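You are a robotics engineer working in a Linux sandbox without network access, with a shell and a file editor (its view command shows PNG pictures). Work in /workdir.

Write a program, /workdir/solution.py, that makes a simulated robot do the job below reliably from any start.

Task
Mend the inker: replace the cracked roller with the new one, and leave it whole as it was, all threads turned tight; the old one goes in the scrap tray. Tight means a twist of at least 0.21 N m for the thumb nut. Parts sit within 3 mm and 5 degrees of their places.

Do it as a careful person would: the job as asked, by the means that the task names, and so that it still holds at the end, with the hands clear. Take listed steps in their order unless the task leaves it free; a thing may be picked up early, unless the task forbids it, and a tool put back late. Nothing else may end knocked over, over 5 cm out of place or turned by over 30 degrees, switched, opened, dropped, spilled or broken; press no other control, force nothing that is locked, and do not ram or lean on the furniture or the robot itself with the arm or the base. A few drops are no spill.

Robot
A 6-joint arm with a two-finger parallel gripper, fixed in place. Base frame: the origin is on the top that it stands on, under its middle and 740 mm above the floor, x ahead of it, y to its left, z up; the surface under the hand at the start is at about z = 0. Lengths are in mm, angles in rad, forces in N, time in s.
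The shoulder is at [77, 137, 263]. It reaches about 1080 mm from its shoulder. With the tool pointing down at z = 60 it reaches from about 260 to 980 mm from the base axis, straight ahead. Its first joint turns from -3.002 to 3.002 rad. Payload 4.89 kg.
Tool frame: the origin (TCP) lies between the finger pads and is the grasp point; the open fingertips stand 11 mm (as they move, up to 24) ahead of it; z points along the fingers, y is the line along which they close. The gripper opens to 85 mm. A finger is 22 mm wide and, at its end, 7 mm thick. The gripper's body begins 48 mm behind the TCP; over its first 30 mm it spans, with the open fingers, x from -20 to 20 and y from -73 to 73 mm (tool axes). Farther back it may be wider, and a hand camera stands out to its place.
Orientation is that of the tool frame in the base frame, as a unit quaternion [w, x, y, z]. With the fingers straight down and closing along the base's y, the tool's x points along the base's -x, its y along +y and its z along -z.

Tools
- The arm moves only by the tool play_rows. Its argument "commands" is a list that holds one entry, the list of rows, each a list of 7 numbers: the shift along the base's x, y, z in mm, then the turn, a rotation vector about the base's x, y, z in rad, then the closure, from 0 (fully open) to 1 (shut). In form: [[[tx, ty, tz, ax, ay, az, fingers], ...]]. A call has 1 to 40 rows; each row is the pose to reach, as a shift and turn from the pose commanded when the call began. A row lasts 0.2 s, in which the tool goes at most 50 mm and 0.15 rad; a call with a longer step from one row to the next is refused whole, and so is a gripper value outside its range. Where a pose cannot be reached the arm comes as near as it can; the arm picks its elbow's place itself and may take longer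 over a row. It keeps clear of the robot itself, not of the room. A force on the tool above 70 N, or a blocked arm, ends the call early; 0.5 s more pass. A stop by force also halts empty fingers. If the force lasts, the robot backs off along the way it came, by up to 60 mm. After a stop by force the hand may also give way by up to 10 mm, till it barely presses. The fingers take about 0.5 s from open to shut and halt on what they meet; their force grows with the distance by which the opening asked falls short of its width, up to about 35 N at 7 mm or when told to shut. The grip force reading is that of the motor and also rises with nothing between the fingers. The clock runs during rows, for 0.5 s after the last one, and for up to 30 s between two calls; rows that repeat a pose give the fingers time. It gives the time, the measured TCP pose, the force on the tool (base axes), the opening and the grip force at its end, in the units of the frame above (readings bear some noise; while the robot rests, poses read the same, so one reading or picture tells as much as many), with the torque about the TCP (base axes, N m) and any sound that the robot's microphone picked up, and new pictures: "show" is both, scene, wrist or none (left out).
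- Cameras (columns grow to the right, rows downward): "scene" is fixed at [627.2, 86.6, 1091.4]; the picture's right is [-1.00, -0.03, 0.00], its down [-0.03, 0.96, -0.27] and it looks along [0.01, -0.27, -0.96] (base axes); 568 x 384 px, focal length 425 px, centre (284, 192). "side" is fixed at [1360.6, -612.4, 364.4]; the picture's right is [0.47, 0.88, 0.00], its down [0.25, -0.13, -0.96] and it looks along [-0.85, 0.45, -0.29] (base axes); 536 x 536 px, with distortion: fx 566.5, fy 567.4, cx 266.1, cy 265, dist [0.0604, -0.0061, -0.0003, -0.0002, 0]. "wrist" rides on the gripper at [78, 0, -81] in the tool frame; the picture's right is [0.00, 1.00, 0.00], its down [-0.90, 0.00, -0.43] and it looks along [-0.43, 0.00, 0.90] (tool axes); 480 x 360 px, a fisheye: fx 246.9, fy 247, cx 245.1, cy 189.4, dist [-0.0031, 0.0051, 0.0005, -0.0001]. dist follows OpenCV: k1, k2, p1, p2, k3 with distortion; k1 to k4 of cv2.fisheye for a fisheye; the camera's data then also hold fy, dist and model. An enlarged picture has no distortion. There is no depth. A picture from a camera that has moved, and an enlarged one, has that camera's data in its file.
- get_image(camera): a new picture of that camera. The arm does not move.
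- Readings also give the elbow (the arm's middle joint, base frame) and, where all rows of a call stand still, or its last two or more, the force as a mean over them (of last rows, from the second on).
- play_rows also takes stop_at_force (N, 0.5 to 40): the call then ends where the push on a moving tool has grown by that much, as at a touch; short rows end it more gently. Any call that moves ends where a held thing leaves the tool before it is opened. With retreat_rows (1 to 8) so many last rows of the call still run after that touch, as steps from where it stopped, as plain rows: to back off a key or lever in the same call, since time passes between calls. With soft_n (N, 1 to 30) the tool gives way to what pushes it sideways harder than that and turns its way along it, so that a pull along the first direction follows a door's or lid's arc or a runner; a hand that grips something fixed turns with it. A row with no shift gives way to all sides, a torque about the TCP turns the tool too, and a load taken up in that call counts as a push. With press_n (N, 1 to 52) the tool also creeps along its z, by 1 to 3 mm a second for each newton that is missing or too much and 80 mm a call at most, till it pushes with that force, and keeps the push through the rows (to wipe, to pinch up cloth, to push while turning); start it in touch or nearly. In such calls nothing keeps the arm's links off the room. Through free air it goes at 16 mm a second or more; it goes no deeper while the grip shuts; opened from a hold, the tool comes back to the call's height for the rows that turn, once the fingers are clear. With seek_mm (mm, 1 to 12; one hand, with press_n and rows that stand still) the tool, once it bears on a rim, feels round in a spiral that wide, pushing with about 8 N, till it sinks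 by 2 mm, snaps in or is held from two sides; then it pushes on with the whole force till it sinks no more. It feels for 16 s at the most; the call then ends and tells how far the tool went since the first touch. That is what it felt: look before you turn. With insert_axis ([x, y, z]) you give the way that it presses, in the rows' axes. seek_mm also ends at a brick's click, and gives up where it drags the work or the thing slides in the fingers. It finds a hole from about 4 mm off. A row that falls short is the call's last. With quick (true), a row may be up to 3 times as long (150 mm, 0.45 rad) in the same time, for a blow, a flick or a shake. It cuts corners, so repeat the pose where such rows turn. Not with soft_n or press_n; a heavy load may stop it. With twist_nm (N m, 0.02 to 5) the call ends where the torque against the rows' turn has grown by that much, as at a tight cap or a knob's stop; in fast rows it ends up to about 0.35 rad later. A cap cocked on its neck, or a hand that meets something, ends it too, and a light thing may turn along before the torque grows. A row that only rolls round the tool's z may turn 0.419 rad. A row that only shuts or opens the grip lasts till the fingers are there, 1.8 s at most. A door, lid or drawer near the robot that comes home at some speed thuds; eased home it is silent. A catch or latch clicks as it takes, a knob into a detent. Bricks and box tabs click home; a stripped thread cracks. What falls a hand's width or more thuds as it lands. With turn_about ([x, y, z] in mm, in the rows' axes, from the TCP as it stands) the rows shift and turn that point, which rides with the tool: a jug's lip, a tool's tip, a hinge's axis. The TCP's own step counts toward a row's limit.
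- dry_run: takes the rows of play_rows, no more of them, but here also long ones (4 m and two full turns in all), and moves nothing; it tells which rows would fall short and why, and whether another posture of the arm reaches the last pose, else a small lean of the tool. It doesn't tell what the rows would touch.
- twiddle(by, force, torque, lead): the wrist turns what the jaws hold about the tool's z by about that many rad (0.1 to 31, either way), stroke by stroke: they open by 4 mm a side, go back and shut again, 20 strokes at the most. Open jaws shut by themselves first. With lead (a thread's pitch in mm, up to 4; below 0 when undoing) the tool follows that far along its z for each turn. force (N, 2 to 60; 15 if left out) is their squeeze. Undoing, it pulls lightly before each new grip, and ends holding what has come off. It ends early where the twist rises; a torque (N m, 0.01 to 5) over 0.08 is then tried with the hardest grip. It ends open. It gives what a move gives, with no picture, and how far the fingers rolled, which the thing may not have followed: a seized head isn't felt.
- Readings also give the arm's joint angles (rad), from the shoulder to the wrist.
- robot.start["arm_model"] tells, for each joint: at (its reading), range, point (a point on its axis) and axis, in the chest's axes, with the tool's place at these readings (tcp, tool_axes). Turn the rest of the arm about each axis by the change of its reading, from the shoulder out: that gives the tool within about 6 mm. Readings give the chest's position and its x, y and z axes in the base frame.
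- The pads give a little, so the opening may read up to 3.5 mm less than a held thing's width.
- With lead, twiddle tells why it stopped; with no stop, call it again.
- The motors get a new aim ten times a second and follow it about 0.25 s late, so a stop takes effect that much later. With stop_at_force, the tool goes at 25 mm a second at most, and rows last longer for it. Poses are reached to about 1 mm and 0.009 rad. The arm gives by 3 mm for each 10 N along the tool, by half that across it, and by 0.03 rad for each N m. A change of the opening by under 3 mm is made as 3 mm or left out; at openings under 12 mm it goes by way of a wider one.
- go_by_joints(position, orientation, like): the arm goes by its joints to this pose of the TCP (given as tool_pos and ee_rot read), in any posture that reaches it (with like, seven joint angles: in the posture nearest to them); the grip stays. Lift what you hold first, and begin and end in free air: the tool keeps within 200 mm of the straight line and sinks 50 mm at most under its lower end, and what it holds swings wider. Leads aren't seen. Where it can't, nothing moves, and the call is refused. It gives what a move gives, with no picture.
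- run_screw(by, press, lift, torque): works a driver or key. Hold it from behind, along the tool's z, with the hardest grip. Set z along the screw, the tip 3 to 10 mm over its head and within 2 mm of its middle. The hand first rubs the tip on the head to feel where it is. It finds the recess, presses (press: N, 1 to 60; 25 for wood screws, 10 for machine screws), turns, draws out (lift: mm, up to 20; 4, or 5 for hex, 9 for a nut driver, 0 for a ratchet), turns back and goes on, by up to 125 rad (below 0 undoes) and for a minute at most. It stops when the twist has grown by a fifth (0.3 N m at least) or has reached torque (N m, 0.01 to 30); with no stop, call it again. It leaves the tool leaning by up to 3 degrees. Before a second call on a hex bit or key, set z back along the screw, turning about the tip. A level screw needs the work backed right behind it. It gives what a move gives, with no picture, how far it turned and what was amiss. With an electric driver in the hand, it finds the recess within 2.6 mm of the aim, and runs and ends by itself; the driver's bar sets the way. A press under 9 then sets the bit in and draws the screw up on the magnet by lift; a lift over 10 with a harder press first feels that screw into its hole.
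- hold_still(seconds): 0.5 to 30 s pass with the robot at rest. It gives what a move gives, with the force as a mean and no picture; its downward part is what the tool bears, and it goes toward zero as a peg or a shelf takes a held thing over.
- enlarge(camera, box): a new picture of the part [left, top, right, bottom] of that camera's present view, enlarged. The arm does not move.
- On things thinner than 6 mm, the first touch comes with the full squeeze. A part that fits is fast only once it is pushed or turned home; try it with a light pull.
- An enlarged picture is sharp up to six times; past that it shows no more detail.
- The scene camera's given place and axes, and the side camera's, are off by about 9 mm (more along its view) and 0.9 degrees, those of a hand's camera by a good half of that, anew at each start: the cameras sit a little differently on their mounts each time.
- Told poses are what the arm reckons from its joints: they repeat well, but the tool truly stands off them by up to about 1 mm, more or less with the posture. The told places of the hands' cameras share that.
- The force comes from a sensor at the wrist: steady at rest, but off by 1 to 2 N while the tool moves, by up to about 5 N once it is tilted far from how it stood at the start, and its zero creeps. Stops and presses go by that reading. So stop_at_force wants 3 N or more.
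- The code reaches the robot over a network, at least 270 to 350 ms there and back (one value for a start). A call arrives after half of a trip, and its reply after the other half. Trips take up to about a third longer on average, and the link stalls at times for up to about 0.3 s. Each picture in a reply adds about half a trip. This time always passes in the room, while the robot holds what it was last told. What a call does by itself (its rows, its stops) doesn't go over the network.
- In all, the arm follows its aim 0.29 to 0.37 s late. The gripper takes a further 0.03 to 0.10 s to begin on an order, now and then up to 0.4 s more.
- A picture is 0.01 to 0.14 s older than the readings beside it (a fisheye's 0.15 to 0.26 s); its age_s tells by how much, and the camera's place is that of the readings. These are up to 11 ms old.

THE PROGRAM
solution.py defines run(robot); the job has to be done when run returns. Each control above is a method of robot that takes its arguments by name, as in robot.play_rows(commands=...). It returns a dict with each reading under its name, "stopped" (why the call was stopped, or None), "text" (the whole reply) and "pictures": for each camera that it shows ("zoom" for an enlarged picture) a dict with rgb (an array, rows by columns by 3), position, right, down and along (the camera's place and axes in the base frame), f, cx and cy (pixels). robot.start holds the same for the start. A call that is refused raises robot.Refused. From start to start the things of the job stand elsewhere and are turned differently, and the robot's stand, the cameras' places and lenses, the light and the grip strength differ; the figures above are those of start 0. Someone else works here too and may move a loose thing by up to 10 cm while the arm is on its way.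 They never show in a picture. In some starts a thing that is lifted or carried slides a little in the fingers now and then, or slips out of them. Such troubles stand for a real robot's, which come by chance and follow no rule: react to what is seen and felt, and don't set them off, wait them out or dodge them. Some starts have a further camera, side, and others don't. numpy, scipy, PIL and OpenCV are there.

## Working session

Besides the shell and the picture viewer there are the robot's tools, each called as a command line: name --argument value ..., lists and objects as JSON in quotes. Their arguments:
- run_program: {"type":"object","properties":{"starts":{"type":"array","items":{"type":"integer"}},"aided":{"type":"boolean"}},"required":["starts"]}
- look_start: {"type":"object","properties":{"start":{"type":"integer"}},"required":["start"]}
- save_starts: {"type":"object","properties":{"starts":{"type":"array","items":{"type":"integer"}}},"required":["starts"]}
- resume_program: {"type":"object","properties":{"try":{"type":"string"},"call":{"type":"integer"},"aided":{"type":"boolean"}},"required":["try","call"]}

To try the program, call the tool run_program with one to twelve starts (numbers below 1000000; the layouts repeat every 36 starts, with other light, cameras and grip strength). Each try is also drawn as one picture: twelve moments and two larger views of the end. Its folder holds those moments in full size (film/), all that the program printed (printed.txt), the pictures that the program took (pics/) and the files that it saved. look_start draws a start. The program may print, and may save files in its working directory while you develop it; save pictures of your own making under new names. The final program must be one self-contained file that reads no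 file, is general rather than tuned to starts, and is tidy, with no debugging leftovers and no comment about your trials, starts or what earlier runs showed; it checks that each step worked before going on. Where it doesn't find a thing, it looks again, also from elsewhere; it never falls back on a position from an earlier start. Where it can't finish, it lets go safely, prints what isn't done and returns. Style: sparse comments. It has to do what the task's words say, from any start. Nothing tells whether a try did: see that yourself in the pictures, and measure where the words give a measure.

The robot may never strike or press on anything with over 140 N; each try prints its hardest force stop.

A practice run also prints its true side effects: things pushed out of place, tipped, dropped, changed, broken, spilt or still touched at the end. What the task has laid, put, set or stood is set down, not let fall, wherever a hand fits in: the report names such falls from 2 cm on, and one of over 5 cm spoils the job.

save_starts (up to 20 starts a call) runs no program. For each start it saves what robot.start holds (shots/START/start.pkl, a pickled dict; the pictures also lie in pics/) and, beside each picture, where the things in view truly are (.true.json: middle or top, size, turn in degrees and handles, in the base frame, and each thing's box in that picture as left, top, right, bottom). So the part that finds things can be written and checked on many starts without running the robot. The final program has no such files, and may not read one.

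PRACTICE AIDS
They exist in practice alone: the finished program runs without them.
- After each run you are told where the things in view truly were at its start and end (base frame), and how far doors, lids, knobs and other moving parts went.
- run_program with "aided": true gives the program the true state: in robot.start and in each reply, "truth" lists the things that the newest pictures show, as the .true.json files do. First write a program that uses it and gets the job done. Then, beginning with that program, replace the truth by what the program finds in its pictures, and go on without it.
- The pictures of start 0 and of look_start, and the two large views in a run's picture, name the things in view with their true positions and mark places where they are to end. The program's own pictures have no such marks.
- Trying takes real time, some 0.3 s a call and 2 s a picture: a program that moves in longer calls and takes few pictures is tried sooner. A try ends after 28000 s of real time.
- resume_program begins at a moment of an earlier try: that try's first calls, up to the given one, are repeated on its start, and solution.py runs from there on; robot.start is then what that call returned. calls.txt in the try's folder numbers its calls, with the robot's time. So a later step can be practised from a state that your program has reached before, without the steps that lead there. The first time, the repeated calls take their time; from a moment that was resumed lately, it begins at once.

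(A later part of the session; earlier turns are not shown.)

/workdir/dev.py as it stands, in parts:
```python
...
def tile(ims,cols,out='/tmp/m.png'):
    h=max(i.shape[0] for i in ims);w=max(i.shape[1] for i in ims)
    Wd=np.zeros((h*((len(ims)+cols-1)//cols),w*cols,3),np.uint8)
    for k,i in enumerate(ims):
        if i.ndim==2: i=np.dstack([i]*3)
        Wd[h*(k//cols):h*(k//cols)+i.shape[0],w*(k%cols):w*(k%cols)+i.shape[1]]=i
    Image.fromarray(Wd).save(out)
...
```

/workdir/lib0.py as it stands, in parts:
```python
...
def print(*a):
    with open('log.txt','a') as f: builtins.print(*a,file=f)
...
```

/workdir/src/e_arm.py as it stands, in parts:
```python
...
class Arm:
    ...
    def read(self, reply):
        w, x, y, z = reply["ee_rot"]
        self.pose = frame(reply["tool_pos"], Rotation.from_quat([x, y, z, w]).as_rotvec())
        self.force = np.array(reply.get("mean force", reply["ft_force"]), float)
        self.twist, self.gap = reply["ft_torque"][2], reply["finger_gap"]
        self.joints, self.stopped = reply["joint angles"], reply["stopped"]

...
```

run_program --starts '[1032,1033,1034,1035,1036,1037,1038,1039,1040,1041,1042,1043]'

```text
start 1032: the program ran to its end; ended at 1059 s after 509 calls; force stops 0; side effects: none; picture: runs/035_start1032/film.png
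truly, at the start (base frame, mm): damper roller middle [524.0, -141.0, 42.0], turned 135.0 degrees; new roller middle [522.0, 95.0, 19.0], turned 115.0 degrees; copper rider middle [544.0, -120.0, 60.0], turned 135.0 degrees; keeper bar middle [612.0, -188.0, 78.0], turned 135.0 degrees; keeper bar middle [477.0, -52.0, 78.0], turned 135.0 degrees; finger guard middle [591.0, -74.0, 86.0], turned 135.0 degrees; thumb nut middle [659.0, -141.0, 95.0], turned 135.0 degrees; thumb nut middle [523.0, -6.0, 95.0], turned 135.0 degrees; cracked roller middle [565.0, -100.0, 42.0], turned 135.0 degrees; scrap tray inside top [728.0, -375.0, 4.0], turned 135.0 degrees; roller cradle middle [325.0, 99.0, 19.0], turned 135.0 degrees; inker leaflet middle [346.0, -297.0, 133.0], turned 135.0 degrees
truly, at the end (base frame, mm): damper roller middle [524.0, -141.0, 42.0], turned 135.0 degrees; new roller middle [565.0, -100.0, 42.0], turned 135.0 degrees; copper rider middle [545.0, -121.0, 60.0], turned 135.0 degrees; keeper bar middle [613.0, -188.0, 78.0], turned 135.0 degrees; keeper bar middle [477.0, -52.0, 78.0], turned 135.0 degrees; finger guard middle [591.0, -74.0, 86.0], turned 135.0 degrees; thumb nut middle [659.0, -141.0, 95.0], turned -15.0 degrees; thumb nut middle [523.0, -6.0, 95.0], turned -88.0 degrees; cracked roller middle [730.0, -375.0, 23.0], turned 135.0 degrees; scrap tray inside top [728.0, -375.0, 4.0], turned 135.0 degrees; scrap tray middle [728.0, -375.0, 15.0], turned 135.0 degrees; chemical bottle middle [658.0, -714.0, 107.0], turned 125.0 degrees; inker leaflet middle [346.0, -297.0, 133.0], turned 135.0 degrees
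The inker is mended.

start 1033: the program ran to its end; ended at 1099 s after 511 calls; force stops 0; side effects: none; picture: runs/035_start1033/film.png
truly, at the start (base frame, mm): damper roller middle [524.0, -141.0, 42.0], turned 135.0 degrees; new roller middle [432.0, 157.0, 27.0], turned -151.0 degrees; copper rider middle [544.0, -120.0, 60.0], turned 135.0 degrees; keeper bar middle [612.0, -188.0, 78.0], turned 135.0 degrees; keeper bar middle [477.0, -52.0, 78.0], turned 135.0 degrees; finger guard middle [591.0, -74.0, 86.0], turned 135.0 degrees; thumb nut middle [659.0, -141.0, 95.0], turned 135.0 degrees; thumb nut middle [523.0, -6.0, 95.0], turned 135.0 degrees; cracked roller middle [565.0, -100.0, 42.0], turned 135.0 degrees; scrap tray inside top [728.0, -375.0, 4.0], turned 135.0 degrees; inker leaflet middle [329.0, -288.0, 133.0], turned 151.0 degrees
truly, at the end (base frame, mm): damper roller middle [524.0, -140.0, 42.0], turned 135.0 degrees; new roller middle [565.0, -99.0, 42.0], turned -45.0 degrees; copper rider middle [545.0, -120.0, 60.0], turned 135.0 degrees; keeper bar middle [612.0, -188.0, 78.0], turned 135.0 degrees; keeper bar middle [476.0, -53.0, 78.0], turned 135.0 degrees; finger guard middle [592.0, -74.0, 86.0], turned 135.0 degrees; thumb nut middle [659.0, -141.0, 95.0], turned -59.0 degrees; thumb nut middle [523.0, -6.0, 95.0], turned -52.0 degrees; cracked roller middle [731.0, -376.0, 23.0], turned 135.0 degrees; scrap tray inside top [729.0, -375.0, 4.0], turned 135.0 degrees; scrap tray middle [729.0, -375.0, 15.0], turned 135.0 degrees; chemical bottle middle [658.0, -714.0, 107.0], turned 125.0 degrees; inker leaflet middle [329.0, -288.0, 133.0], turned 151.0 degrees
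The inker is mended.

start 1034: the program ran to its end; ended at 1078 s after 518 calls; force stops 0; side effects: none; picture: runs/035_start1034/film.png
truly, at the start (base frame, mm): damper roller middle [524.0, -141.0, 42.0], turned 135.0 degrees; new roller middle [483.0, 176.0, 19.0], turned -94.0 degrees; copper rider middle [544.0, -120.0, 60.0], turned 135.0 degrees; keeper bar middle [612.0, -188.0, 78.0], turned 135.0 degrees; keeper bar middle [477.0, -52.0, 78.0], turned 135.0 degrees; finger guard middle [591.0, -74.0, 86.0], turned 135.0 degrees; thumb nut middle [659.0, -141.0, 95.0], turned 135.0 degrees; thumb nut middle [523.0, -6.0, 95.0], turned 135.0 degrees; cracked roller middle [565.0, -100.0, 42.0], turned 135.0 degrees; scrap tray inside top [728.0, -375.0, 4.0], turned 135.0 degrees; inker leaflet middle [417.0, -384.0, 133.0], turned 150.0 degrees
truly, at the end (base frame, mm): damper roller middle [524.0, -141.0, 42.0], turned 135.0 degrees; new roller middle [565.0, -99.0, 42.0], turned -45.0 degrees; copper rider middle [545.0, -121.0, 60.0], turned 135.0 degrees; keeper bar middle [613.0, -188.0, 78.0], turned 135.0 degrees; keeper bar middle [476.0, -52.0, 78.0], turned 135.0 degrees; finger guard middle [591.0, -74.0, 86.0], turned 135.0 degrees; thumb nut middle [659.0, -141.0, 95.0], turned -68.0 degrees; thumb nut middle [523.0, -6.0, 95.0], turned -117.0 degrees; cracked roller middle [732.0, -376.0, 23.0], turned 135.0 degrees; scrap tray inside top [728.0, -375.0, 4.0], turned 135.0 degrees; scrap tray middle [728.0, -375.0, 15.0], turned 135.0 degrees; inker leaflet middle [417.0, -384.0, 133.0], turned 150.0 degrees; chemical bottle middle [658.0, -714.0, 107.0], turned 125.0 degrees
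The inker is mended.

start 1035: the program ran to its end; ended at 1025 s after 498 calls; force stops 0; side effects: none; picture: runs/035_start1035/film.png
truly, at the start (base frame, mm): damper roller middle [129.0, 520.0, 42.0], turned -90.0 degrees; new roller middle [64.0, 277.0, 27.0], turned 57.0 degrees; copper rider middle [100.0, 520.0, 60.0], turned -90.0 degrees; keeper bar middle [100.0, 616.0, 78.0], turned -90.0 degrees; keeper bar middle [100.0, 424.0, 78.0], turned -90.0 degrees; finger guard middle [34.0, 520.0, 86.0], turned -90.0 degrees; thumb nut middle [34.0, 616.0, 95.0], turned -90.0 degrees; thumb nut middle [34.0, 424.0, 95.0], turned -90.0 degrees; cracked roller middle [71.0, 520.0, 42.0], turned -90.0 degrees; scrap tray inside top [150.0, 830.0, 4.0], turned -90.0 degrees
truly, at the end (base frame, mm): damper roller middle [129.0, 520.0, 42.0], turned -90.0 degrees; new roller middle [71.0, 519.0, 42.0], turned 90.0 degrees; copper rider middle [100.0, 521.0, 60.0], turned -90.0 degrees; keeper bar middle [101.0, 616.0, 78.0], turned -90.0 degrees; keeper bar middle [100.0, 424.0, 78.0], turned -90.0 degrees; finger guard middle [34.0, 521.0, 86.0], turned -90.0 degrees; thumb nut middle [34.0, 616.0, 95.0], turned 45.0 degrees; thumb nut middle [34.0, 424.0, 95.0], turned 74.0 degrees; cracked roller middle [150.0, 832.0, 23.0], turned -90.0 degrees; scrap tray inside top [150.0, 830.0, 4.0], turned -90.0 degrees; scrap tray middle [150.0, 830.0, 15.0], turned -90.0 degrees; inker leaflet middle [381.0, 587.0, 133.0], turned -86.0 degrees; chemical bottle middle [440.0, 1020.0, 107.0], turned -100.0 degrees
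The inker is mended.

start 1036: the program ran to its end; ended at 1208 s after 592 calls; force stops 0; side effects: none; picture: runs/035_start1036/film.png
truly, at the start (base frame, mm): damper roller middle [418.0, -35.0, 42.0], turned 135.0 degrees; new roller middle [290.0, 167.0, 19.0], turned -118.0 degrees; copper rider middle [438.0, -14.0, 60.0], turned 135.0 degrees; keeper bar middle [506.0, -82.0, 78.0], turned 135.0 degrees; keeper bar middle [371.0, 54.0, 78.0], turned 135.0 degrees; finger guard middle [485.0, 33.0, 86.0], turned 135.0 degrees; thumb nut middle [553.0, -35.0, 95.0], turned 135.0 degrees; thumb nut middle [417.0, 100.0, 95.0], turned 135.0 degrees; cracked roller middle [459.0, 6.0, 42.0], turned 135.0 degrees; scrap tray inside top [622.0, -269.0, 4.0], turned 135.0 degrees; inker leaflet middle [322.0, -266.0, 133.0], turned 130.0 degrees
truly, at the end (base frame, mm): damper roller middle [418.0, -35.0, 42.0], turned 135.0 degrees; new roller middle [460.0, 6.0, 42.0], turned -45.0 degrees; copper rider middle [439.0, -14.0, 60.0], turned 135.0 degrees; keeper bar middle [506.0, -82.0, 78.0], turned 135.0 degrees; keeper bar middle [371.0, 54.0, 78.0], turned 135.0 degrees; finger guard middle [485.0, 33.0, 86.0], turned 135.0 degrees; thumb nut middle [553.0, -35.0, 95.0], turned -37.0 degrees; thumb nut middle [417.0, 100.0, 95.0], turned -39.0 degrees; cracked roller middle [622.0, -267.0, 23.0], turned 134.0 degrees; scrap tray inside top [622.0, -270.0, 4.0], turned 134.0 degrees; scrap tray middle [622.0, -270.0, 15.0], turned 134.0 degrees; inker leaflet middle [322.0, -266.0, 133.0], turned 130.0 degrees; chemical bottle middle [552.0, -608.0, 107.0], turned 125.0 degrees
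The inker is mended.

start 1037: the program ran to its end; ended at 1085 s after 533 calls; force stops 0; side effects: none; picture: runs/035_start1037/film.png
truly, at the start (base frame, mm): damper roller middle [470.0, -179.0, 42.0], turned 180.0 degrees; new roller middle [226.0, -93.0, 23.0], turned 85.0 degrees; copper rider middle [470.0, -150.0, 60.0], turned 180.0 degrees; keeper bar middle [566.0, -150.0, 78.0], turned 180.0 degrees; keeper bar middle [374.0, -150.0, 78.0], turned 180.0 degrees; finger guard middle [470.0, -84.0, 86.0], turned -180.0 degrees; thumb nut middle [566.0, -84.0, 95.0], turned -180.0 degrees; thumb nut middle [374.0, -84.0, 95.0], turned -180.0 degrees; cracked roller middle [470.0, -121.0, 42.0], turned 180.0 degrees; scrap tray inside top [780.0, -200.0, 4.0], turned 180.0 degrees; inker leaflet middle [534.0, -451.0, 133.0], turned -174.0 degrees; roller cradle middle [143.0, -201.0, 19.0], turned 171.0 degrees
truly, at the end (base frame, mm): damper roller middle [470.0, -179.0, 42.0], turned -180.0 degrees; new roller middle [470.0, -121.0, 42.0], turned 180.0 degrees; copper rider middle [470.0, -150.0, 60.0], turned 180.0 degrees; keeper bar middle [566.0, -150.0, 78.0], turned 180.0 degrees; keeper bar middle [374.0, -150.0, 78.0], turned -180.0 degrees; finger guard middle [470.0, -84.0, 86.0], turned 180.0 degrees; thumb nut middle [566.0, -84.0, 95.0], turned -26.0 degrees; thumb nut middle [374.0, -84.0, 95.0], turned 55.0 degrees; cracked roller middle [783.0, -199.0, 23.0], turned 179.0 degrees; scrap tray inside top [780.0, -200.0, 4.0], turned 180.0 degrees; scrap tray middle [780.0, -200.0, 15.0], turned 180.0 degrees; chemical bottle middle [970.0, -490.0, 107.0], turned 170.0 degrees; inker leaflet middle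 [534.0, -451.0, 133.0], turned -174.0 degrees
The inker is mended.

start 1038: the program ran to its end; ended at 1122 s after 549 calls; force stops 0; side effects: none; picture: runs/035_start1038/film.png
truly, at the start (base frame, mm): damper roller middle [453.0, -141.0, 42.0], turned 135.0 degrees; new roller middle [262.0, 215.0, 26.0], turned 45.0 degrees; copper rider middle [474.0, -120.0, 60.0], turned 135.0 degrees; keeper bar middle [542.0, -188.0, 78.0], turned 135.0 degrees; keeper bar middle [406.0, -52.0, 78.0], turned 135.0 degrees; finger guard middle [520.0, -74.0, 86.0], turned 135.0 degrees; thumb nut middle [588.0, -141.0, 95.0], turned 135.0 degrees; thumb nut middle [453.0, -6.0, 95.0], turned 135.0 degrees; cracked roller middle [494.0, -100.0, 42.0], turned 135.0 degrees; scrap tray inside top [658.0, -375.0, 4.0], turned 135.0 degrees; inker leaflet middle [330.0, -382.0, 133.0], turned 137.0 degrees; scrap tray middle [658.0, -375.0, 15.0], turned 135.0 degrees
truly, at the end (base frame, mm): damper roller middle [453.0, -141.0, 42.0], turned 135.0 degrees; new roller middle [495.0, -99.0, 42.0], turned 135.0 degrees; copper rider middle [475.0, -121.0, 60.0], turned 135.0 degrees; keeper bar middle [541.0, -188.0, 78.0], turned 135.0 degrees; keeper bar middle [405.0, -52.0, 78.0], turned 135.0 degrees; finger guard middle [520.0, -74.0, 86.0], turned 135.0 degrees; thumb nut middle [588.0, -141.0, 95.0], turned -64.0 degrees; thumb nut middle [453.0, -6.0, 95.0], turned -53.0 degrees; cracked roller middle [661.0, -375.0, 23.0], turned 134.0 degrees; scrap tray inside top [658.0, -375.0, 4.0], turned 135.0 degrees; scrap tray middle [658.0, -375.0, 15.0], turned 135.0 degrees; inker leaflet middle [330.0, -382.0, 133.0], turned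 137.0 degrees; chemical bottle middle [587.0, -714.0, 107.0], turned 125.0 degrees
The inker is mended.

start 1039: the program ran to its end; ended at 1069 s after 510 calls; force stops 0; side effects: none; picture: runs/035_start1039/film.png
truly, at the start (base frame, mm): damper roller middle [489.0, -105.0, 42.0], turned 135.0 degrees; new roller middle [374.0, 203.0, 19.0], turned -52.0 degrees; copper rider middle [509.0, -85.0, 60.0], turned 135.0 degrees; keeper bar middle [577.0, -153.0, 78.0], turned 135.0 degrees; keeper bar middle [441.0, -17.0, 78.0], turned 135.0 degrees; finger guard middle [556.0, -38.0, 86.0], turned 135.0 degrees; thumb nut middle [624.0, -106.0, 95.0], turned 135.0 degrees; thumb nut middle [488.0, 30.0, 95.0], turned 135.0 degrees; cracked roller middle [530.0, -64.0, 42.0], turned 135.0 degrees; scrap tray inside top [693.0, -339.0, 4.0], turned 135.0 degrees; inker leaflet middle [368.0, -352.0, 133.0], turned 138.0 degrees
truly, at the end (base frame, mm): damper roller middle [489.0, -105.0, 42.0], turned 135.0 degrees; new roller middle [530.0, -64.0, 42.0], turned -45.0 degrees; copper rider middle [510.0, -85.0, 60.0], turned 135.0 degrees; keeper bar middle [578.0, -153.0, 78.0], turned 135.0 degrees; keeper bar middle [442.0, -17.0, 78.0], turned 135.0 degrees; finger guard middle [556.0, -39.0, 86.0], turned 135.0 degrees; thumb nut middle [624.0, -106.0, 95.0], turned -55.0 degrees; thumb nut middle [488.0, 30.0, 95.0], turned -59.0 degrees; cracked roller middle [693.0, -338.0, 23.0], turned 135.0 degrees; scrap tray inside top [693.0, -339.0, 4.0], turned 135.0 degrees; scrap tray middle [693.0, -339.0, 15.0], turned 135.0 degrees; inker leaflet middle [368.0, -352.0, 133.0], turned 138.0 degrees; chemical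 bottle middle [622.0, -679.0, 107.0], turned 125.0 degrees
The inker is mended.

start 1040: the program ran to its end; ended at 1087 s after 515 calls; force stops 0; side effects: none; picture: runs/035_start1040/film.png
truly, at the start (base frame, mm): damper roller middle [321.0, -420.0, 42.0], turned 90.0 degrees; new roller middle [472.0, -372.0, 19.0], turned -74.0 degrees; copper rider middle [350.0, -420.0, 60.0], turned 90.0 degrees; keeper bar middle [350.0, -516.0, 78.0], turned 90.0 degrees; keeper bar middle [350.0, -324.0, 78.0], turned 90.0 degrees; finger guard middle [416.0, -420.0, 86.0], turned 90.0 degrees; thumb nut middle [416.0, -516.0, 95.0], turned 90.0 degrees; thumb nut middle [416.0, -324.0, 95.0], turned 90.0 degrees; cracked roller middle [379.0, -420.0, 42.0], turned 90.0 degrees; scrap tray inside top [300.0, -730.0, 4.0], turned 90.0 degrees; inker leaflet middle [82.0, -460.0, 133.0], turned 80.0 degrees; chemical bottle middle [10.0, -920.0, 107.0], turned 80.0 degrees; scrap tray middle [300.0, -730.0, 15.0], turned 90.0 degrees
truly, at the end (base frame, mm): damper roller middle [321.0, -420.0, 42.0], turned 90.0 degrees; new roller middle [379.0, -419.0, 42.0], turned -90.0 degrees; copper rider middle [350.0, -420.0, 60.0], turned 90.0 degrees; keeper bar middle [350.0, -516.0, 78.0], turned 90.0 degrees; keeper bar middle [349.0, -323.0, 78.0], turned 90.0 degrees; finger guard middle [416.0, -420.0, 86.0], turned 90.0 degrees; thumb nut middle [416.0, -516.0, 95.0], turned -114.0 degrees; thumb nut middle [416.0, -324.0, 95.0], turned -95.0 degrees; cracked roller middle [301.0, -732.0, 23.0], turned 90.0 degrees; scrap tray inside top [300.0, -730.0, 4.0], turned 90.0 degrees; scrap tray middle [300.0, -730.0, 15.0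], turned 90.0 degrees; chemical bottle middle [10.0, -920.0, 107.0], turned 80.0 degrees; inker leaflet middle [82.0, -460.0, 133.0], turned 80.0 degrees
The inker is mended.

start 1041: the program ran to its end; ended at 1134 s after 529 calls; force stops 0; side effects: none; picture: runs/035_start1041/film.png
truly, at the start (base frame, mm): damper roller middle [453.0, -141.0, 42.0], turned 135.0 degrees; new roller middle [414.0, 124.0, 19.0], turned -58.0 degrees; copper rider middle [474.0, -120.0, 60.0], turned 135.0 degrees; keeper bar middle [542.0, -188.0, 78.0], turned 135.0 degrees; keeper bar middle [406.0, -52.0, 78.0], turned 135.0 degrees; finger guard middle [520.0, -74.0, 86.0], turned 135.0 degrees; thumb nut middle [588.0, -141.0, 95.0], turned 135.0 degrees; thumb nut middle [453.0, -6.0, 95.0], turned 135.0 degrees; cracked roller middle [494.0, -100.0, 42.0], turned 135.0 degrees; scrap tray inside top [658.0, -375.0, 4.0], turned 135.0 degrees; scrap tray middle [658.0, -375.0, 15.0], turned 135.0 degrees; inker leaflet middle [296.0, -304.0, 133.0], turned 138.0 degrees
truly, at the end (base frame, mm): damper roller middle [453.0, -141.0, 42.0], turned 135.0 degrees; new roller middle [494.0, -99.0, 42.0], turned -45.0 degrees; copper rider middle [474.0, -120.0, 60.0], turned 135.0 degrees; keeper bar middle [541.0, -188.0, 78.0], turned 135.0 degrees; keeper bar middle [406.0, -52.0, 78.0], turned 135.0 degrees; finger guard middle [521.0, -74.0, 86.0], turned 135.0 degrees; thumb nut middle [588.0, -141.0, 95.0], turned -78.0 degrees; thumb nut middle [453.0, -6.0, 95.0], turned -65.0 degrees; cracked roller middle [659.0, -376.0, 23.0], turned 135.0 degrees; scrap tray inside top [658.0, -375.0, 4.0], turned 135.0 degrees; scrap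 tray middle [658.0, -375.0, 15.0], turned 135.0 degrees; chemical bottle middle [587.0, -714.0, 107.0], turned 125.0 degrees; inker leaflet middle [296.0, -304.0, 133.0], turned 138.0 degrees
The inker is mended.

start 1042: the program ran to its end; ended at 1120 s after 514 calls; force stops 0; side effects: none; picture: runs/035_start1042/film.png
truly, at the start (base frame, mm): damper roller middle [418.0, -176.0, 42.0], turned 135.0 degrees; new roller middle [270.0, 144.0, 25.0], turned 51.0 degrees; copper rider middle [438.0, -156.0, 60.0], turned 135.0 degrees; keeper bar middle [506.0, -223.0, 78.0], turned 135.0 degrees; keeper bar middle [371.0, -88.0, 78.0], turned 135.0 degrees; finger guard middle [485.0, -109.0, 86.0], turned 135.0 degrees; thumb nut middle [553.0, -177.0, 95.0], turned 135.0 degrees; thumb nut middle [417.0, -41.0, 95.0], turned 135.0 degrees; cracked roller middle [459.0, -135.0, 42.0], turned 135.0 degrees; scrap tray inside top [622.0, -410.0, 4.0], turned 135.0 degrees; inker leaflet middle [266.0, -345.0, 133.0], turned 131.0 degrees
truly, at the end (base frame, mm): damper roller middle [418.0, -176.0, 42.0], turned 135.0 degrees; new roller middle [460.0, -135.0, 42.0], turned 135.0 degrees; copper rider middle [439.0, -156.0, 60.0], turned 135.0 degrees; keeper bar middle [507.0, -224.0, 78.0], turned 135.0 degrees; keeper bar middle [371.0, -88.0, 78.0], turned 135.0 degrees; finger guard middle [486.0, -109.0, 86.0], turned 135.0 degrees; thumb nut middle [553.0, -177.0, 95.0], turned -62.0 degrees; thumb nut middle [417.0, -41.0, 95.0], turned -66.0 degrees; cracked roller middle [624.0, -410.0, 23.0], turned 135.0 degrees; scrap tray inside top [622.0, -410.0, 4.0], turned 135.0 degrees; scrap tray middle [622.0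, -410.0, 15.0], turned 135.0 degrees; chemical bottle middle [552.0, -750.0, 107.0], turned 125.0 degrees; inker leaflet middle [266.0, -345.0, 133.0], turned 131.0 degrees
The inker is mended.

start 1043: the program ran to its end; ended at 1126 s after 530 calls; force stops 0; side effects: none; picture: runs/035_start1043/film.png
truly, at the start (base frame, mm): damper roller middle [453.0, -211.0, 42.0], turned 135.0 degrees; new roller middle [432.0, 34.0, 19.0], turned -136.0 degrees; copper rider middle [474.0, -191.0, 60.0], turned 135.0 degrees; keeper bar middle [542.0, -259.0, 78.0], turned 135.0 degrees; keeper bar middle [406.0, -123.0, 78.0], turned 135.0 degrees; finger guard middle [520.0, -144.0, 86.0], turned 135.0 degrees; thumb nut middle [588.0, -212.0, 95.0], turned 135.0 degrees; thumb nut middle [453.0, -76.0, 95.0], turned 135.0 degrees; cracked roller middle [494.0, -170.0, 42.0], turned 135.0 degrees; scrap tray inside top [658.0, -445.0, 4.0], turned 135.0 degrees; scrap tray middle [658.0, -445.0, 15.0], turned 135.0 degrees; inker leaflet middle [277.0, -393.0, 133.0], turned 145.0 degrees
truly, at the end (base frame, mm): damper roller middle [453.0, -211.0, 42.0], turned 135.0 degrees; new roller middle [494.0, -170.0, 42.0], turned -45.0 degrees; copper rider middle [474.0, -191.0, 60.0], turned 135.0 degrees; keeper bar middle [541.0, -259.0, 78.0], turned 135.0 degrees; keeper bar middle [406.0, -123.0, 78.0], turned 135.0 degrees; finger guard middle [520.0, -144.0, 86.0], turned 135.0 degrees; thumb nut middle [588.0, -212.0, 95.0], turned -24.0 degrees; thumb nut middle [453.0, -76.0, 95.0], turned -66.0 degrees; cracked roller middle [660.0, -445.0, 23.0], turned 135.0 degrees; scrap tray inside top [658.0, -446.0, 4.0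], turned 135.0 degrees; scrap tray middle [658.0, -446.0, 15.0], turned 135.0 degrees; chemical bottle middle [587.0, -785.0, 107.0], turned 125.0 degrees; inker leaflet middle [277.0, -393.0, 133.0], turned 145.0 degrees
The inker is mended.
```

```bash
cd /workdir && ls runs/035_start1036; for d in runs/035*; do echo "$d $(grep get_image $d/calls.txt | awk '{printf "%s ",$1}')"; done; head -3 runs/035_start1036/calls.txt; cat runs/035_start1036/pics/$(ls runs/035_start1036/pics | grep json | sed -n 20p)
```

```text
calls.txt
film
film.png
pics
printed.txt
solution.py
runs/035_start1032 2 15 141 211 229 504 
runs/035_start1033 2 15 157 227 245 506 
runs/035_start1034 2 15 144 214 232 513 
runs/035_start1035 2 15 141 211 229 493 
runs/035_start1036 2 15 144 214 232 269 271 273 387 389 391 587 
runs/035_start1037 2 15 141 211 229 382 384 386 528 
runs/035_start1038 2 15 142 212 230 293 295 297 544 
runs/035_start1039 2 15 147 217 235 505 
runs/035_start1040 3 16 144 216 234 510 
runs/035_start1041 2 15 142 214 232 524 
runs/035_start1042 2 15 142 212 230 509 
runs/035_start1043 2 15 142 212 230 525 
1 5.8 s play_rows
2 6.2 s get_image
3 8.3 s play_rows
{"position": [471.3, 213.9, 225.2], "right": [0.7085, 0.7057, 0.0], "down": [0.6356, -0.6382, 0.4344], "along": [0.3065, -0.3078, -0.9008], "f": 387.9, "cx": 232.1, "cy": 345.4, "age_s": 0.193}
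```

View /workdir/runs/035_start1036/film.png

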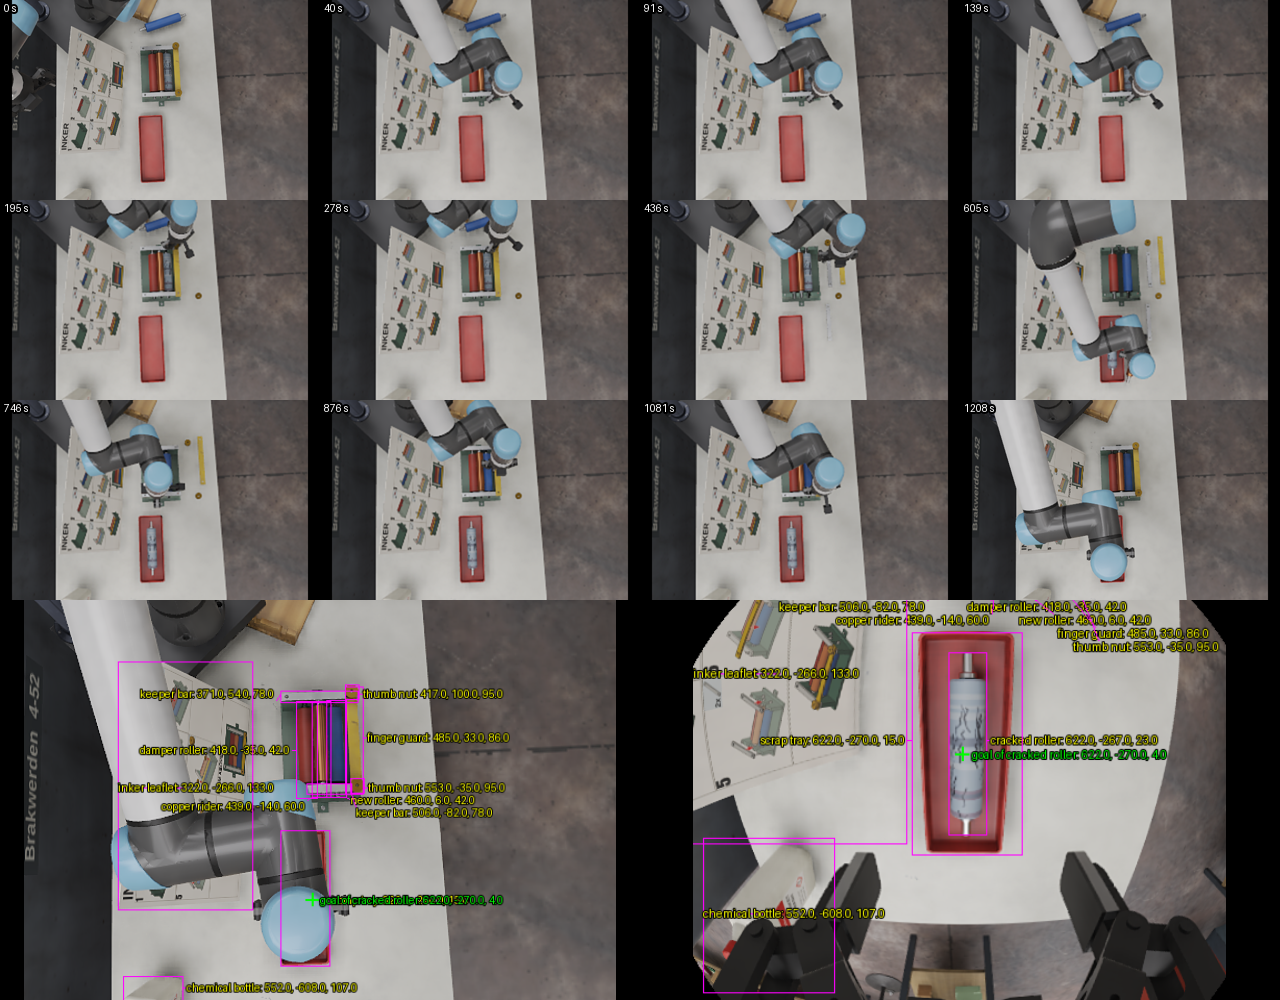

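```bash
cd /workdir && cat > /tmp/t.py <<'E'
exec(open('/workdir/dev.py').read())
ims=[]
for s,c in ((1036,269),(1036,387),(1037,382),(1038,293),(1033,157)):
    d=f'runs/035_start{s}'
    calls=[int(l.split()[0]) for l in open(d+'/calls.txt') if l.split()[-1] in('enlarge','get_image')]
    fs=[f for f in sorted(glob.glob(d+'/pics/*.png')) if not f.split('/')[-1].startswith('000')]
    assert len(calls)==len(fs),(len(calls),len(fs))
    i=calls.index(c)
    for k in range(i-6,i+1):
        im=np.array(Image.open(fs[k]).convert('RGB')); sc=270/max(im.shape); im=cv2.resize(im,None,fx=sc,fy=sc,interpolation=cv2.INTER_AREA); cv2.putText(im,f'{s}:{calls[k]}',(5,18),0,.55,(255,0,255),2); ims.append(im)
tile(ims,7)
for d in sorted(glob.glob('runs/035*')):
    seq=''.join({'enlarge':'e','get_image':'|','dry_run':'d'}.get(l.split()[-1],'') for l in open(d+'/calls.txt'))
    import re
    print(d[-4:],re.sub('d+',' ',seq))
E
python3 /tmp/t.py
```

```text
1032 |eeeee|e eee ee| e ee e ee e ee e ee| eee| e eeeeee e eeeeee e eeeeee e eeeeeeee e eeeeee e eeeee e eeeee| e
1033 |eeeee|e ee ee ee| e ee e ee e ee e ee| eee| e eeeeee e eeeeee e eeeeeeee e eeeeee e eeeeee e eeeee e eeeee| e
1034 |eeeee|e eee ee| e ee e ee e ee e ee| eee| e eeeeee e eeeeee e eeeeee e eeeeeeee e eeeeee e eeeee e eeeee| e
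1035 |eeeee|e eee ee| e ee e ee e ee e ee| eee| e eeeeee e eeeeee e eeeeee e eeeeee e eeeeee e eeeee e eeeee| e
1036 |eeeee|e eee ee| e ee e ee e e e e ee| eee| e eeeeee e e e||| e eeeeee e e e eeeeee e eeeeee e ee e||| e e eeeeeeeeee e eeeee e eeeee| e
1037 |eeeee|e eee ee| e ee e ee e ee e ee| eee| e eeeeee e eeeeee e eeeeee e eeeeee e eeeeee e ee e||| e eeeee e eeeee| e
1038 |eeeee|e eee ee| e ee e ee e ee e ee| eee| e eeeeee e eeeeee e e e||| e eeeeee e eeeeeeee e eeeeeeee e eeeee e eeeee| e
1039 |eeeee|e eee ee| e ee e ee e ee e ee| eee| e eeeeee e eeeeee e eeeeee e eeeeee e eeeeee e eeeee e eeeee| e
1040 |eeeee|e eee ee| e ee e ee e ee e ee| eee| e eeeeee e eeeeee e eeeeee e eeeeee e eeeeee e eeeee e eeeee| e
1041 |eeeee|e eee ee| e ee e ee e ee e ee| eee| e e e eeeeee e eeeeee e eeeeee e eeeeee e eeeeee e eeeee e eeeee| e
1042 |eeeee|e eee ee| e ee e ee e ee e ee| eee| e eeeeeeee e eeeeee e eeeeee e eeeeee e eeeeeeee e eeeee e eeeee| e
1043 |eeeee|e eee ee| e ee e ee e ee e ee| eee| e ee ee e eeeeee e eeeeee e eeeeee e eeeeeeee e eeeeee e eeeee e eeeee| e
```

View /tmp/m.png

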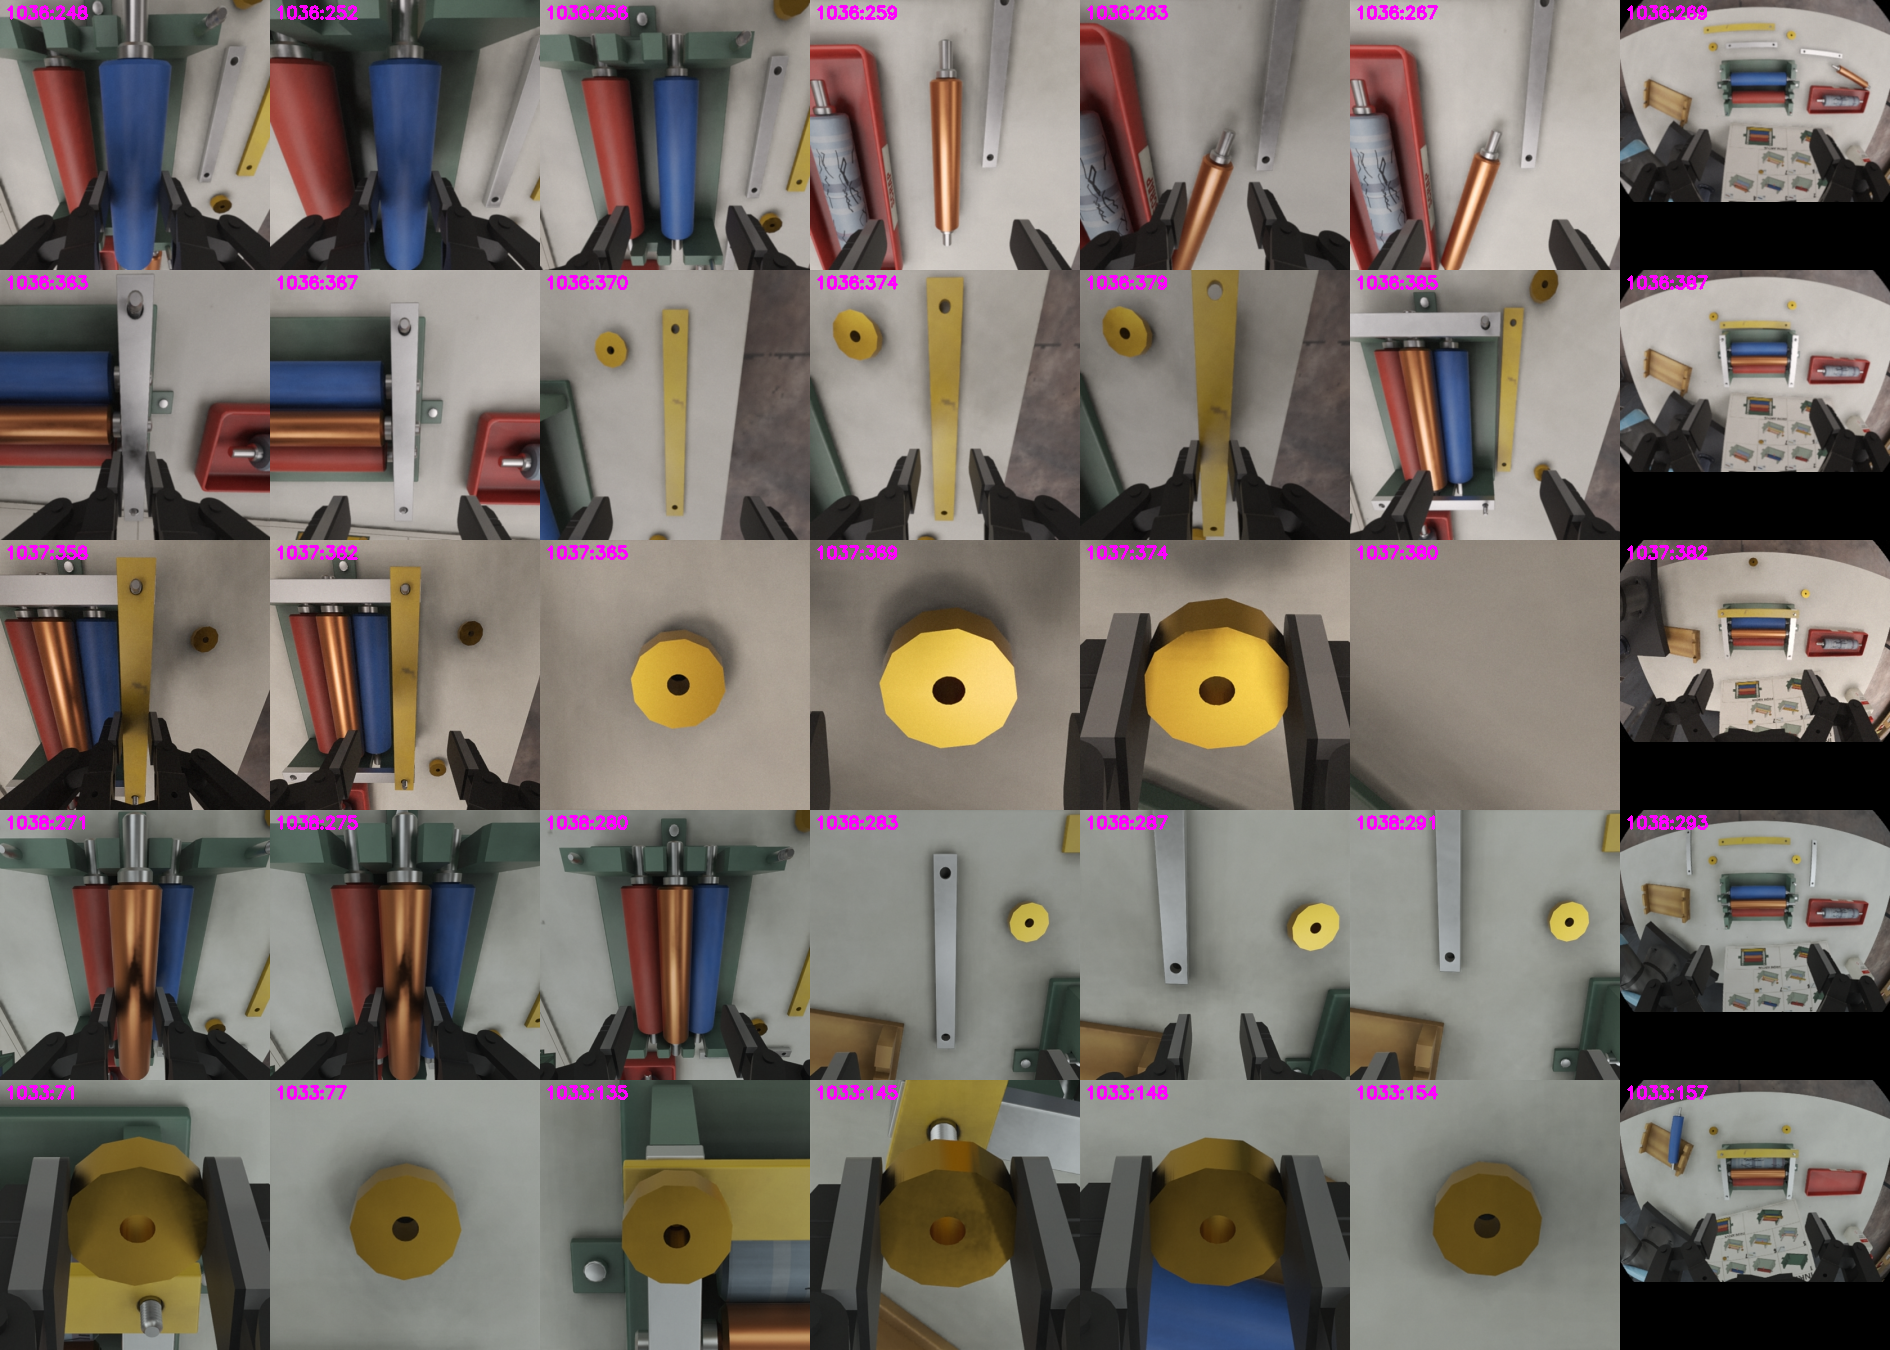

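```bash
cd /workdir && cat > /tmp/t.py <<'E'
exec(open('/workdir/dev.py').read())
ims=[]
for s,c,a in ((1036,214,-7),(1036,273,7),(1041,232,1),(1043,230,1)):
    d=f'runs/035_start{s}'
    calls=[int(l.split()[0]) for l in open(d+'/calls.txt') if l.split()[-1] in('enlarge','get_image')]
    fs=[f for f in sorted(glob.glob(d+'/pics/*.png')) if not f.split('/')[-1].startswith('000')]
    i=calls.index(c)+a
    for k in range(i,i+7):
        im=np.array(Image.open(fs[k]).convert('RGB')); sc=270/max(im.shape); im=cv2.resize(im,None,fx=sc,fy=sc,interpolation=cv2.INTER_AREA); cv2.putText(im,f'{s}:{calls[k]}',(5,18),0,.55,(255,0,255),2); ims.append(im)
tile(ims,7)
E
python3 /tmp/t.py; sed -n 233,252p runs/035_start1041/calls.txt | tr '\n' ';'; echo; sed -n 188,208p runs/035_start1036/calls.txt | tr '\n' ';'; echo; sed -n 298,320p runs/035_start1036/calls.txt | tr '\n' ';'; echo; cmp solution.py runs/035_start1043/solution.py && echo same
```

```text
233 529.9 s dry_run;234 533.6 s play_rows;235 533.9 s enlarge;236 534.6 s dry_run;237 536.4 s play_rows;238 539.9 s play_rows;239 540.3 s enlarge;240 541.9 s play_rows;241 546.5 s play_rows;242 548.7 s play_rows;243 551.8 s play_rows;244 554.0 s play_rows;245 556.2 s play_rows;246 556.6 s dry_run;247 558.4 s play_rows;248 558.8 s enlarge;249 559.4 s dry_run;250 561.2 s play_rows;251 564.7 s play_rows;252 565.1 s enlarge;
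188 404.5 s play_rows;189 404.8 s enlarge;190 409.5 s play_rows;191 411.0 s play_rows;192 413.3 s play_rows;193 413.6 s dry_run;194 415.4 s play_rows;195 415.8 s enlarge;196 436.1 s dry_run;197 438.5 s play_rows;198 440.1 s play_rows;199 441.3 s play_rows;200 445.6 s play_rows;201 447.2 s play_rows;202 450.0 s play_rows;203 450.3 s enlarge;204 450.9 s dry_run;205 454.5 s play_rows;206 454.9 s enlarge;207 460.5 s play_rows;208 462.9 s play_rows;
298 633.4 s enlarge;299 634.0 s dry_run;300 636.3 s play_rows;301 636.7 s enlarge;302 637.3 s dry_run;303 639.1 s play_rows;304 643.2 s play_rows;305 643.5 s enlarge;306 645.2 s play_rows;307 648.5 s play_rows;308 650.0 s play_rows;309 652.2 s play_rows;310 653.8 s play_rows;311 656.0 s play_rows;312 656.4 s dry_run;313 658.2 s play_rows;314 658.5 s enlarge;315 659.2 s dry_run;316 661.0 s play_rows;317 665.1 s play_rows;318 665.5 s enlarge;319 667.0 s play_rows;320 670.2 s play_rows;
same
```

View /tmp/m.png

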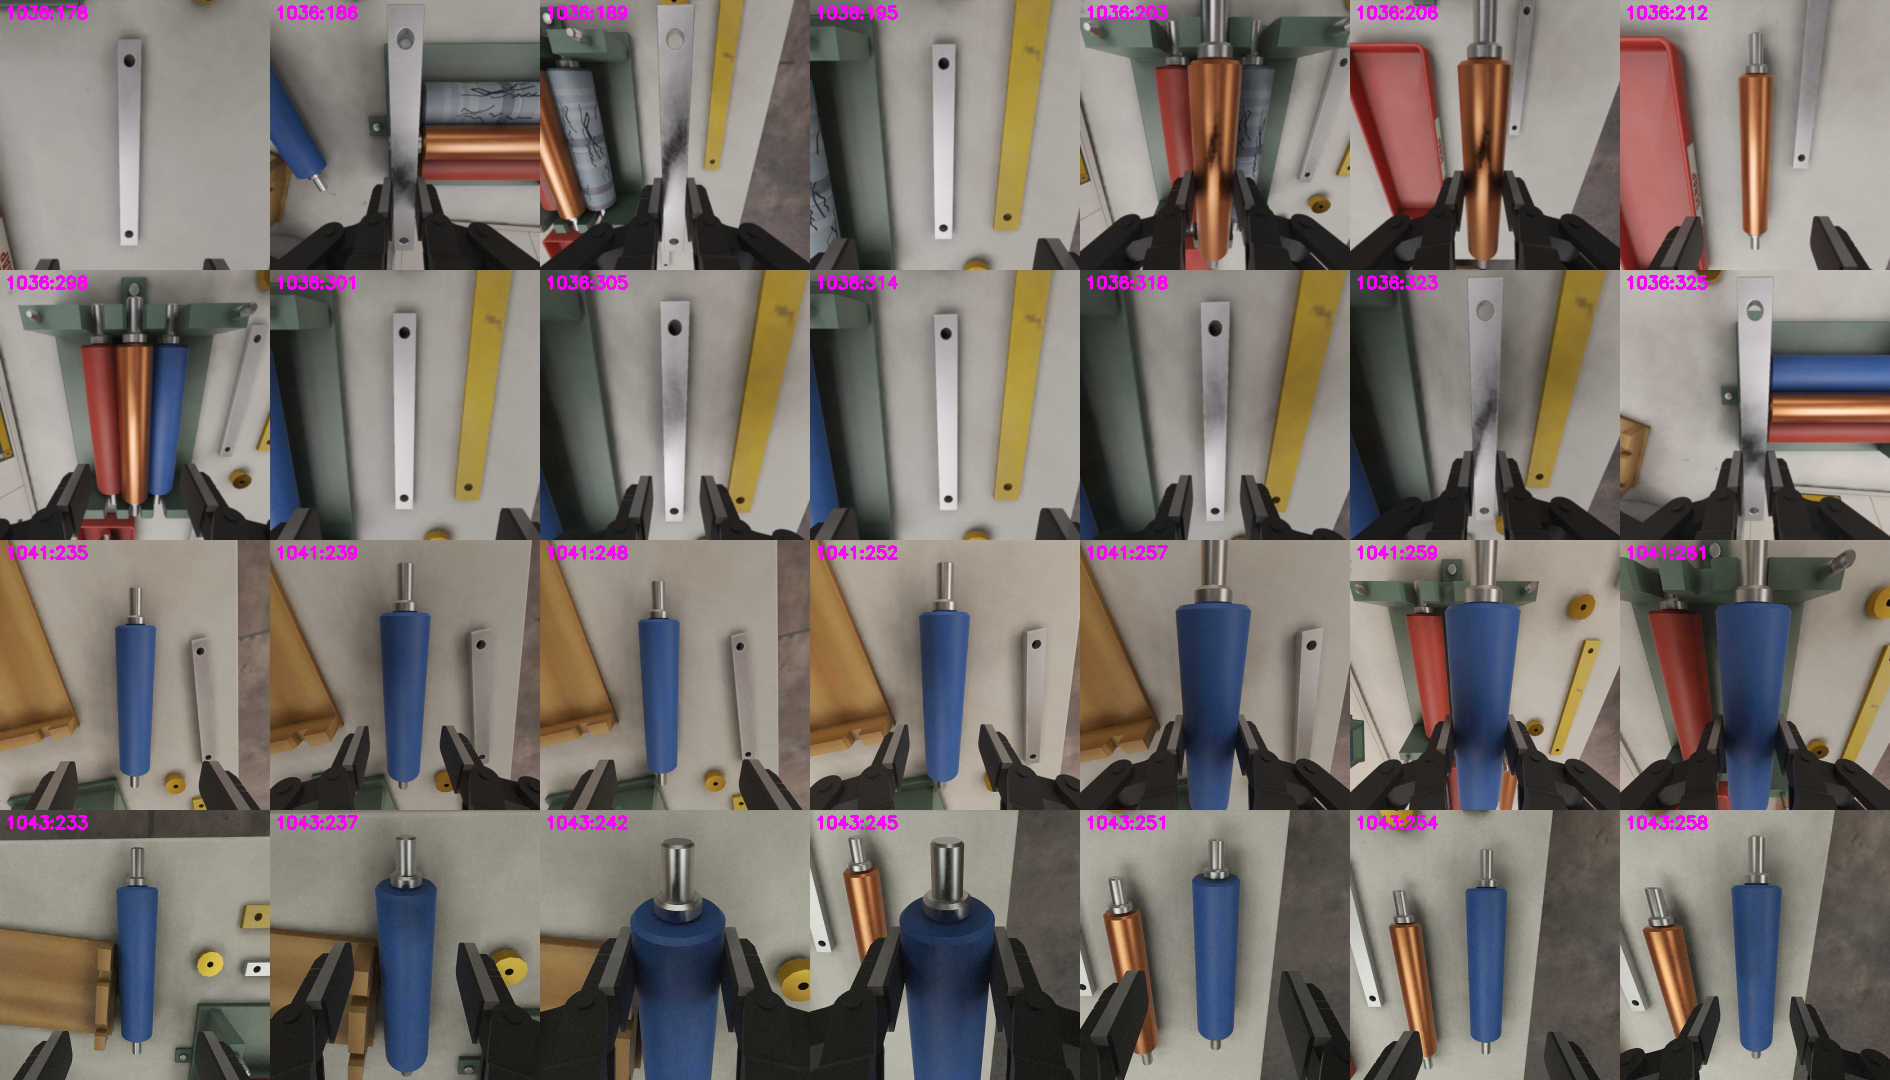

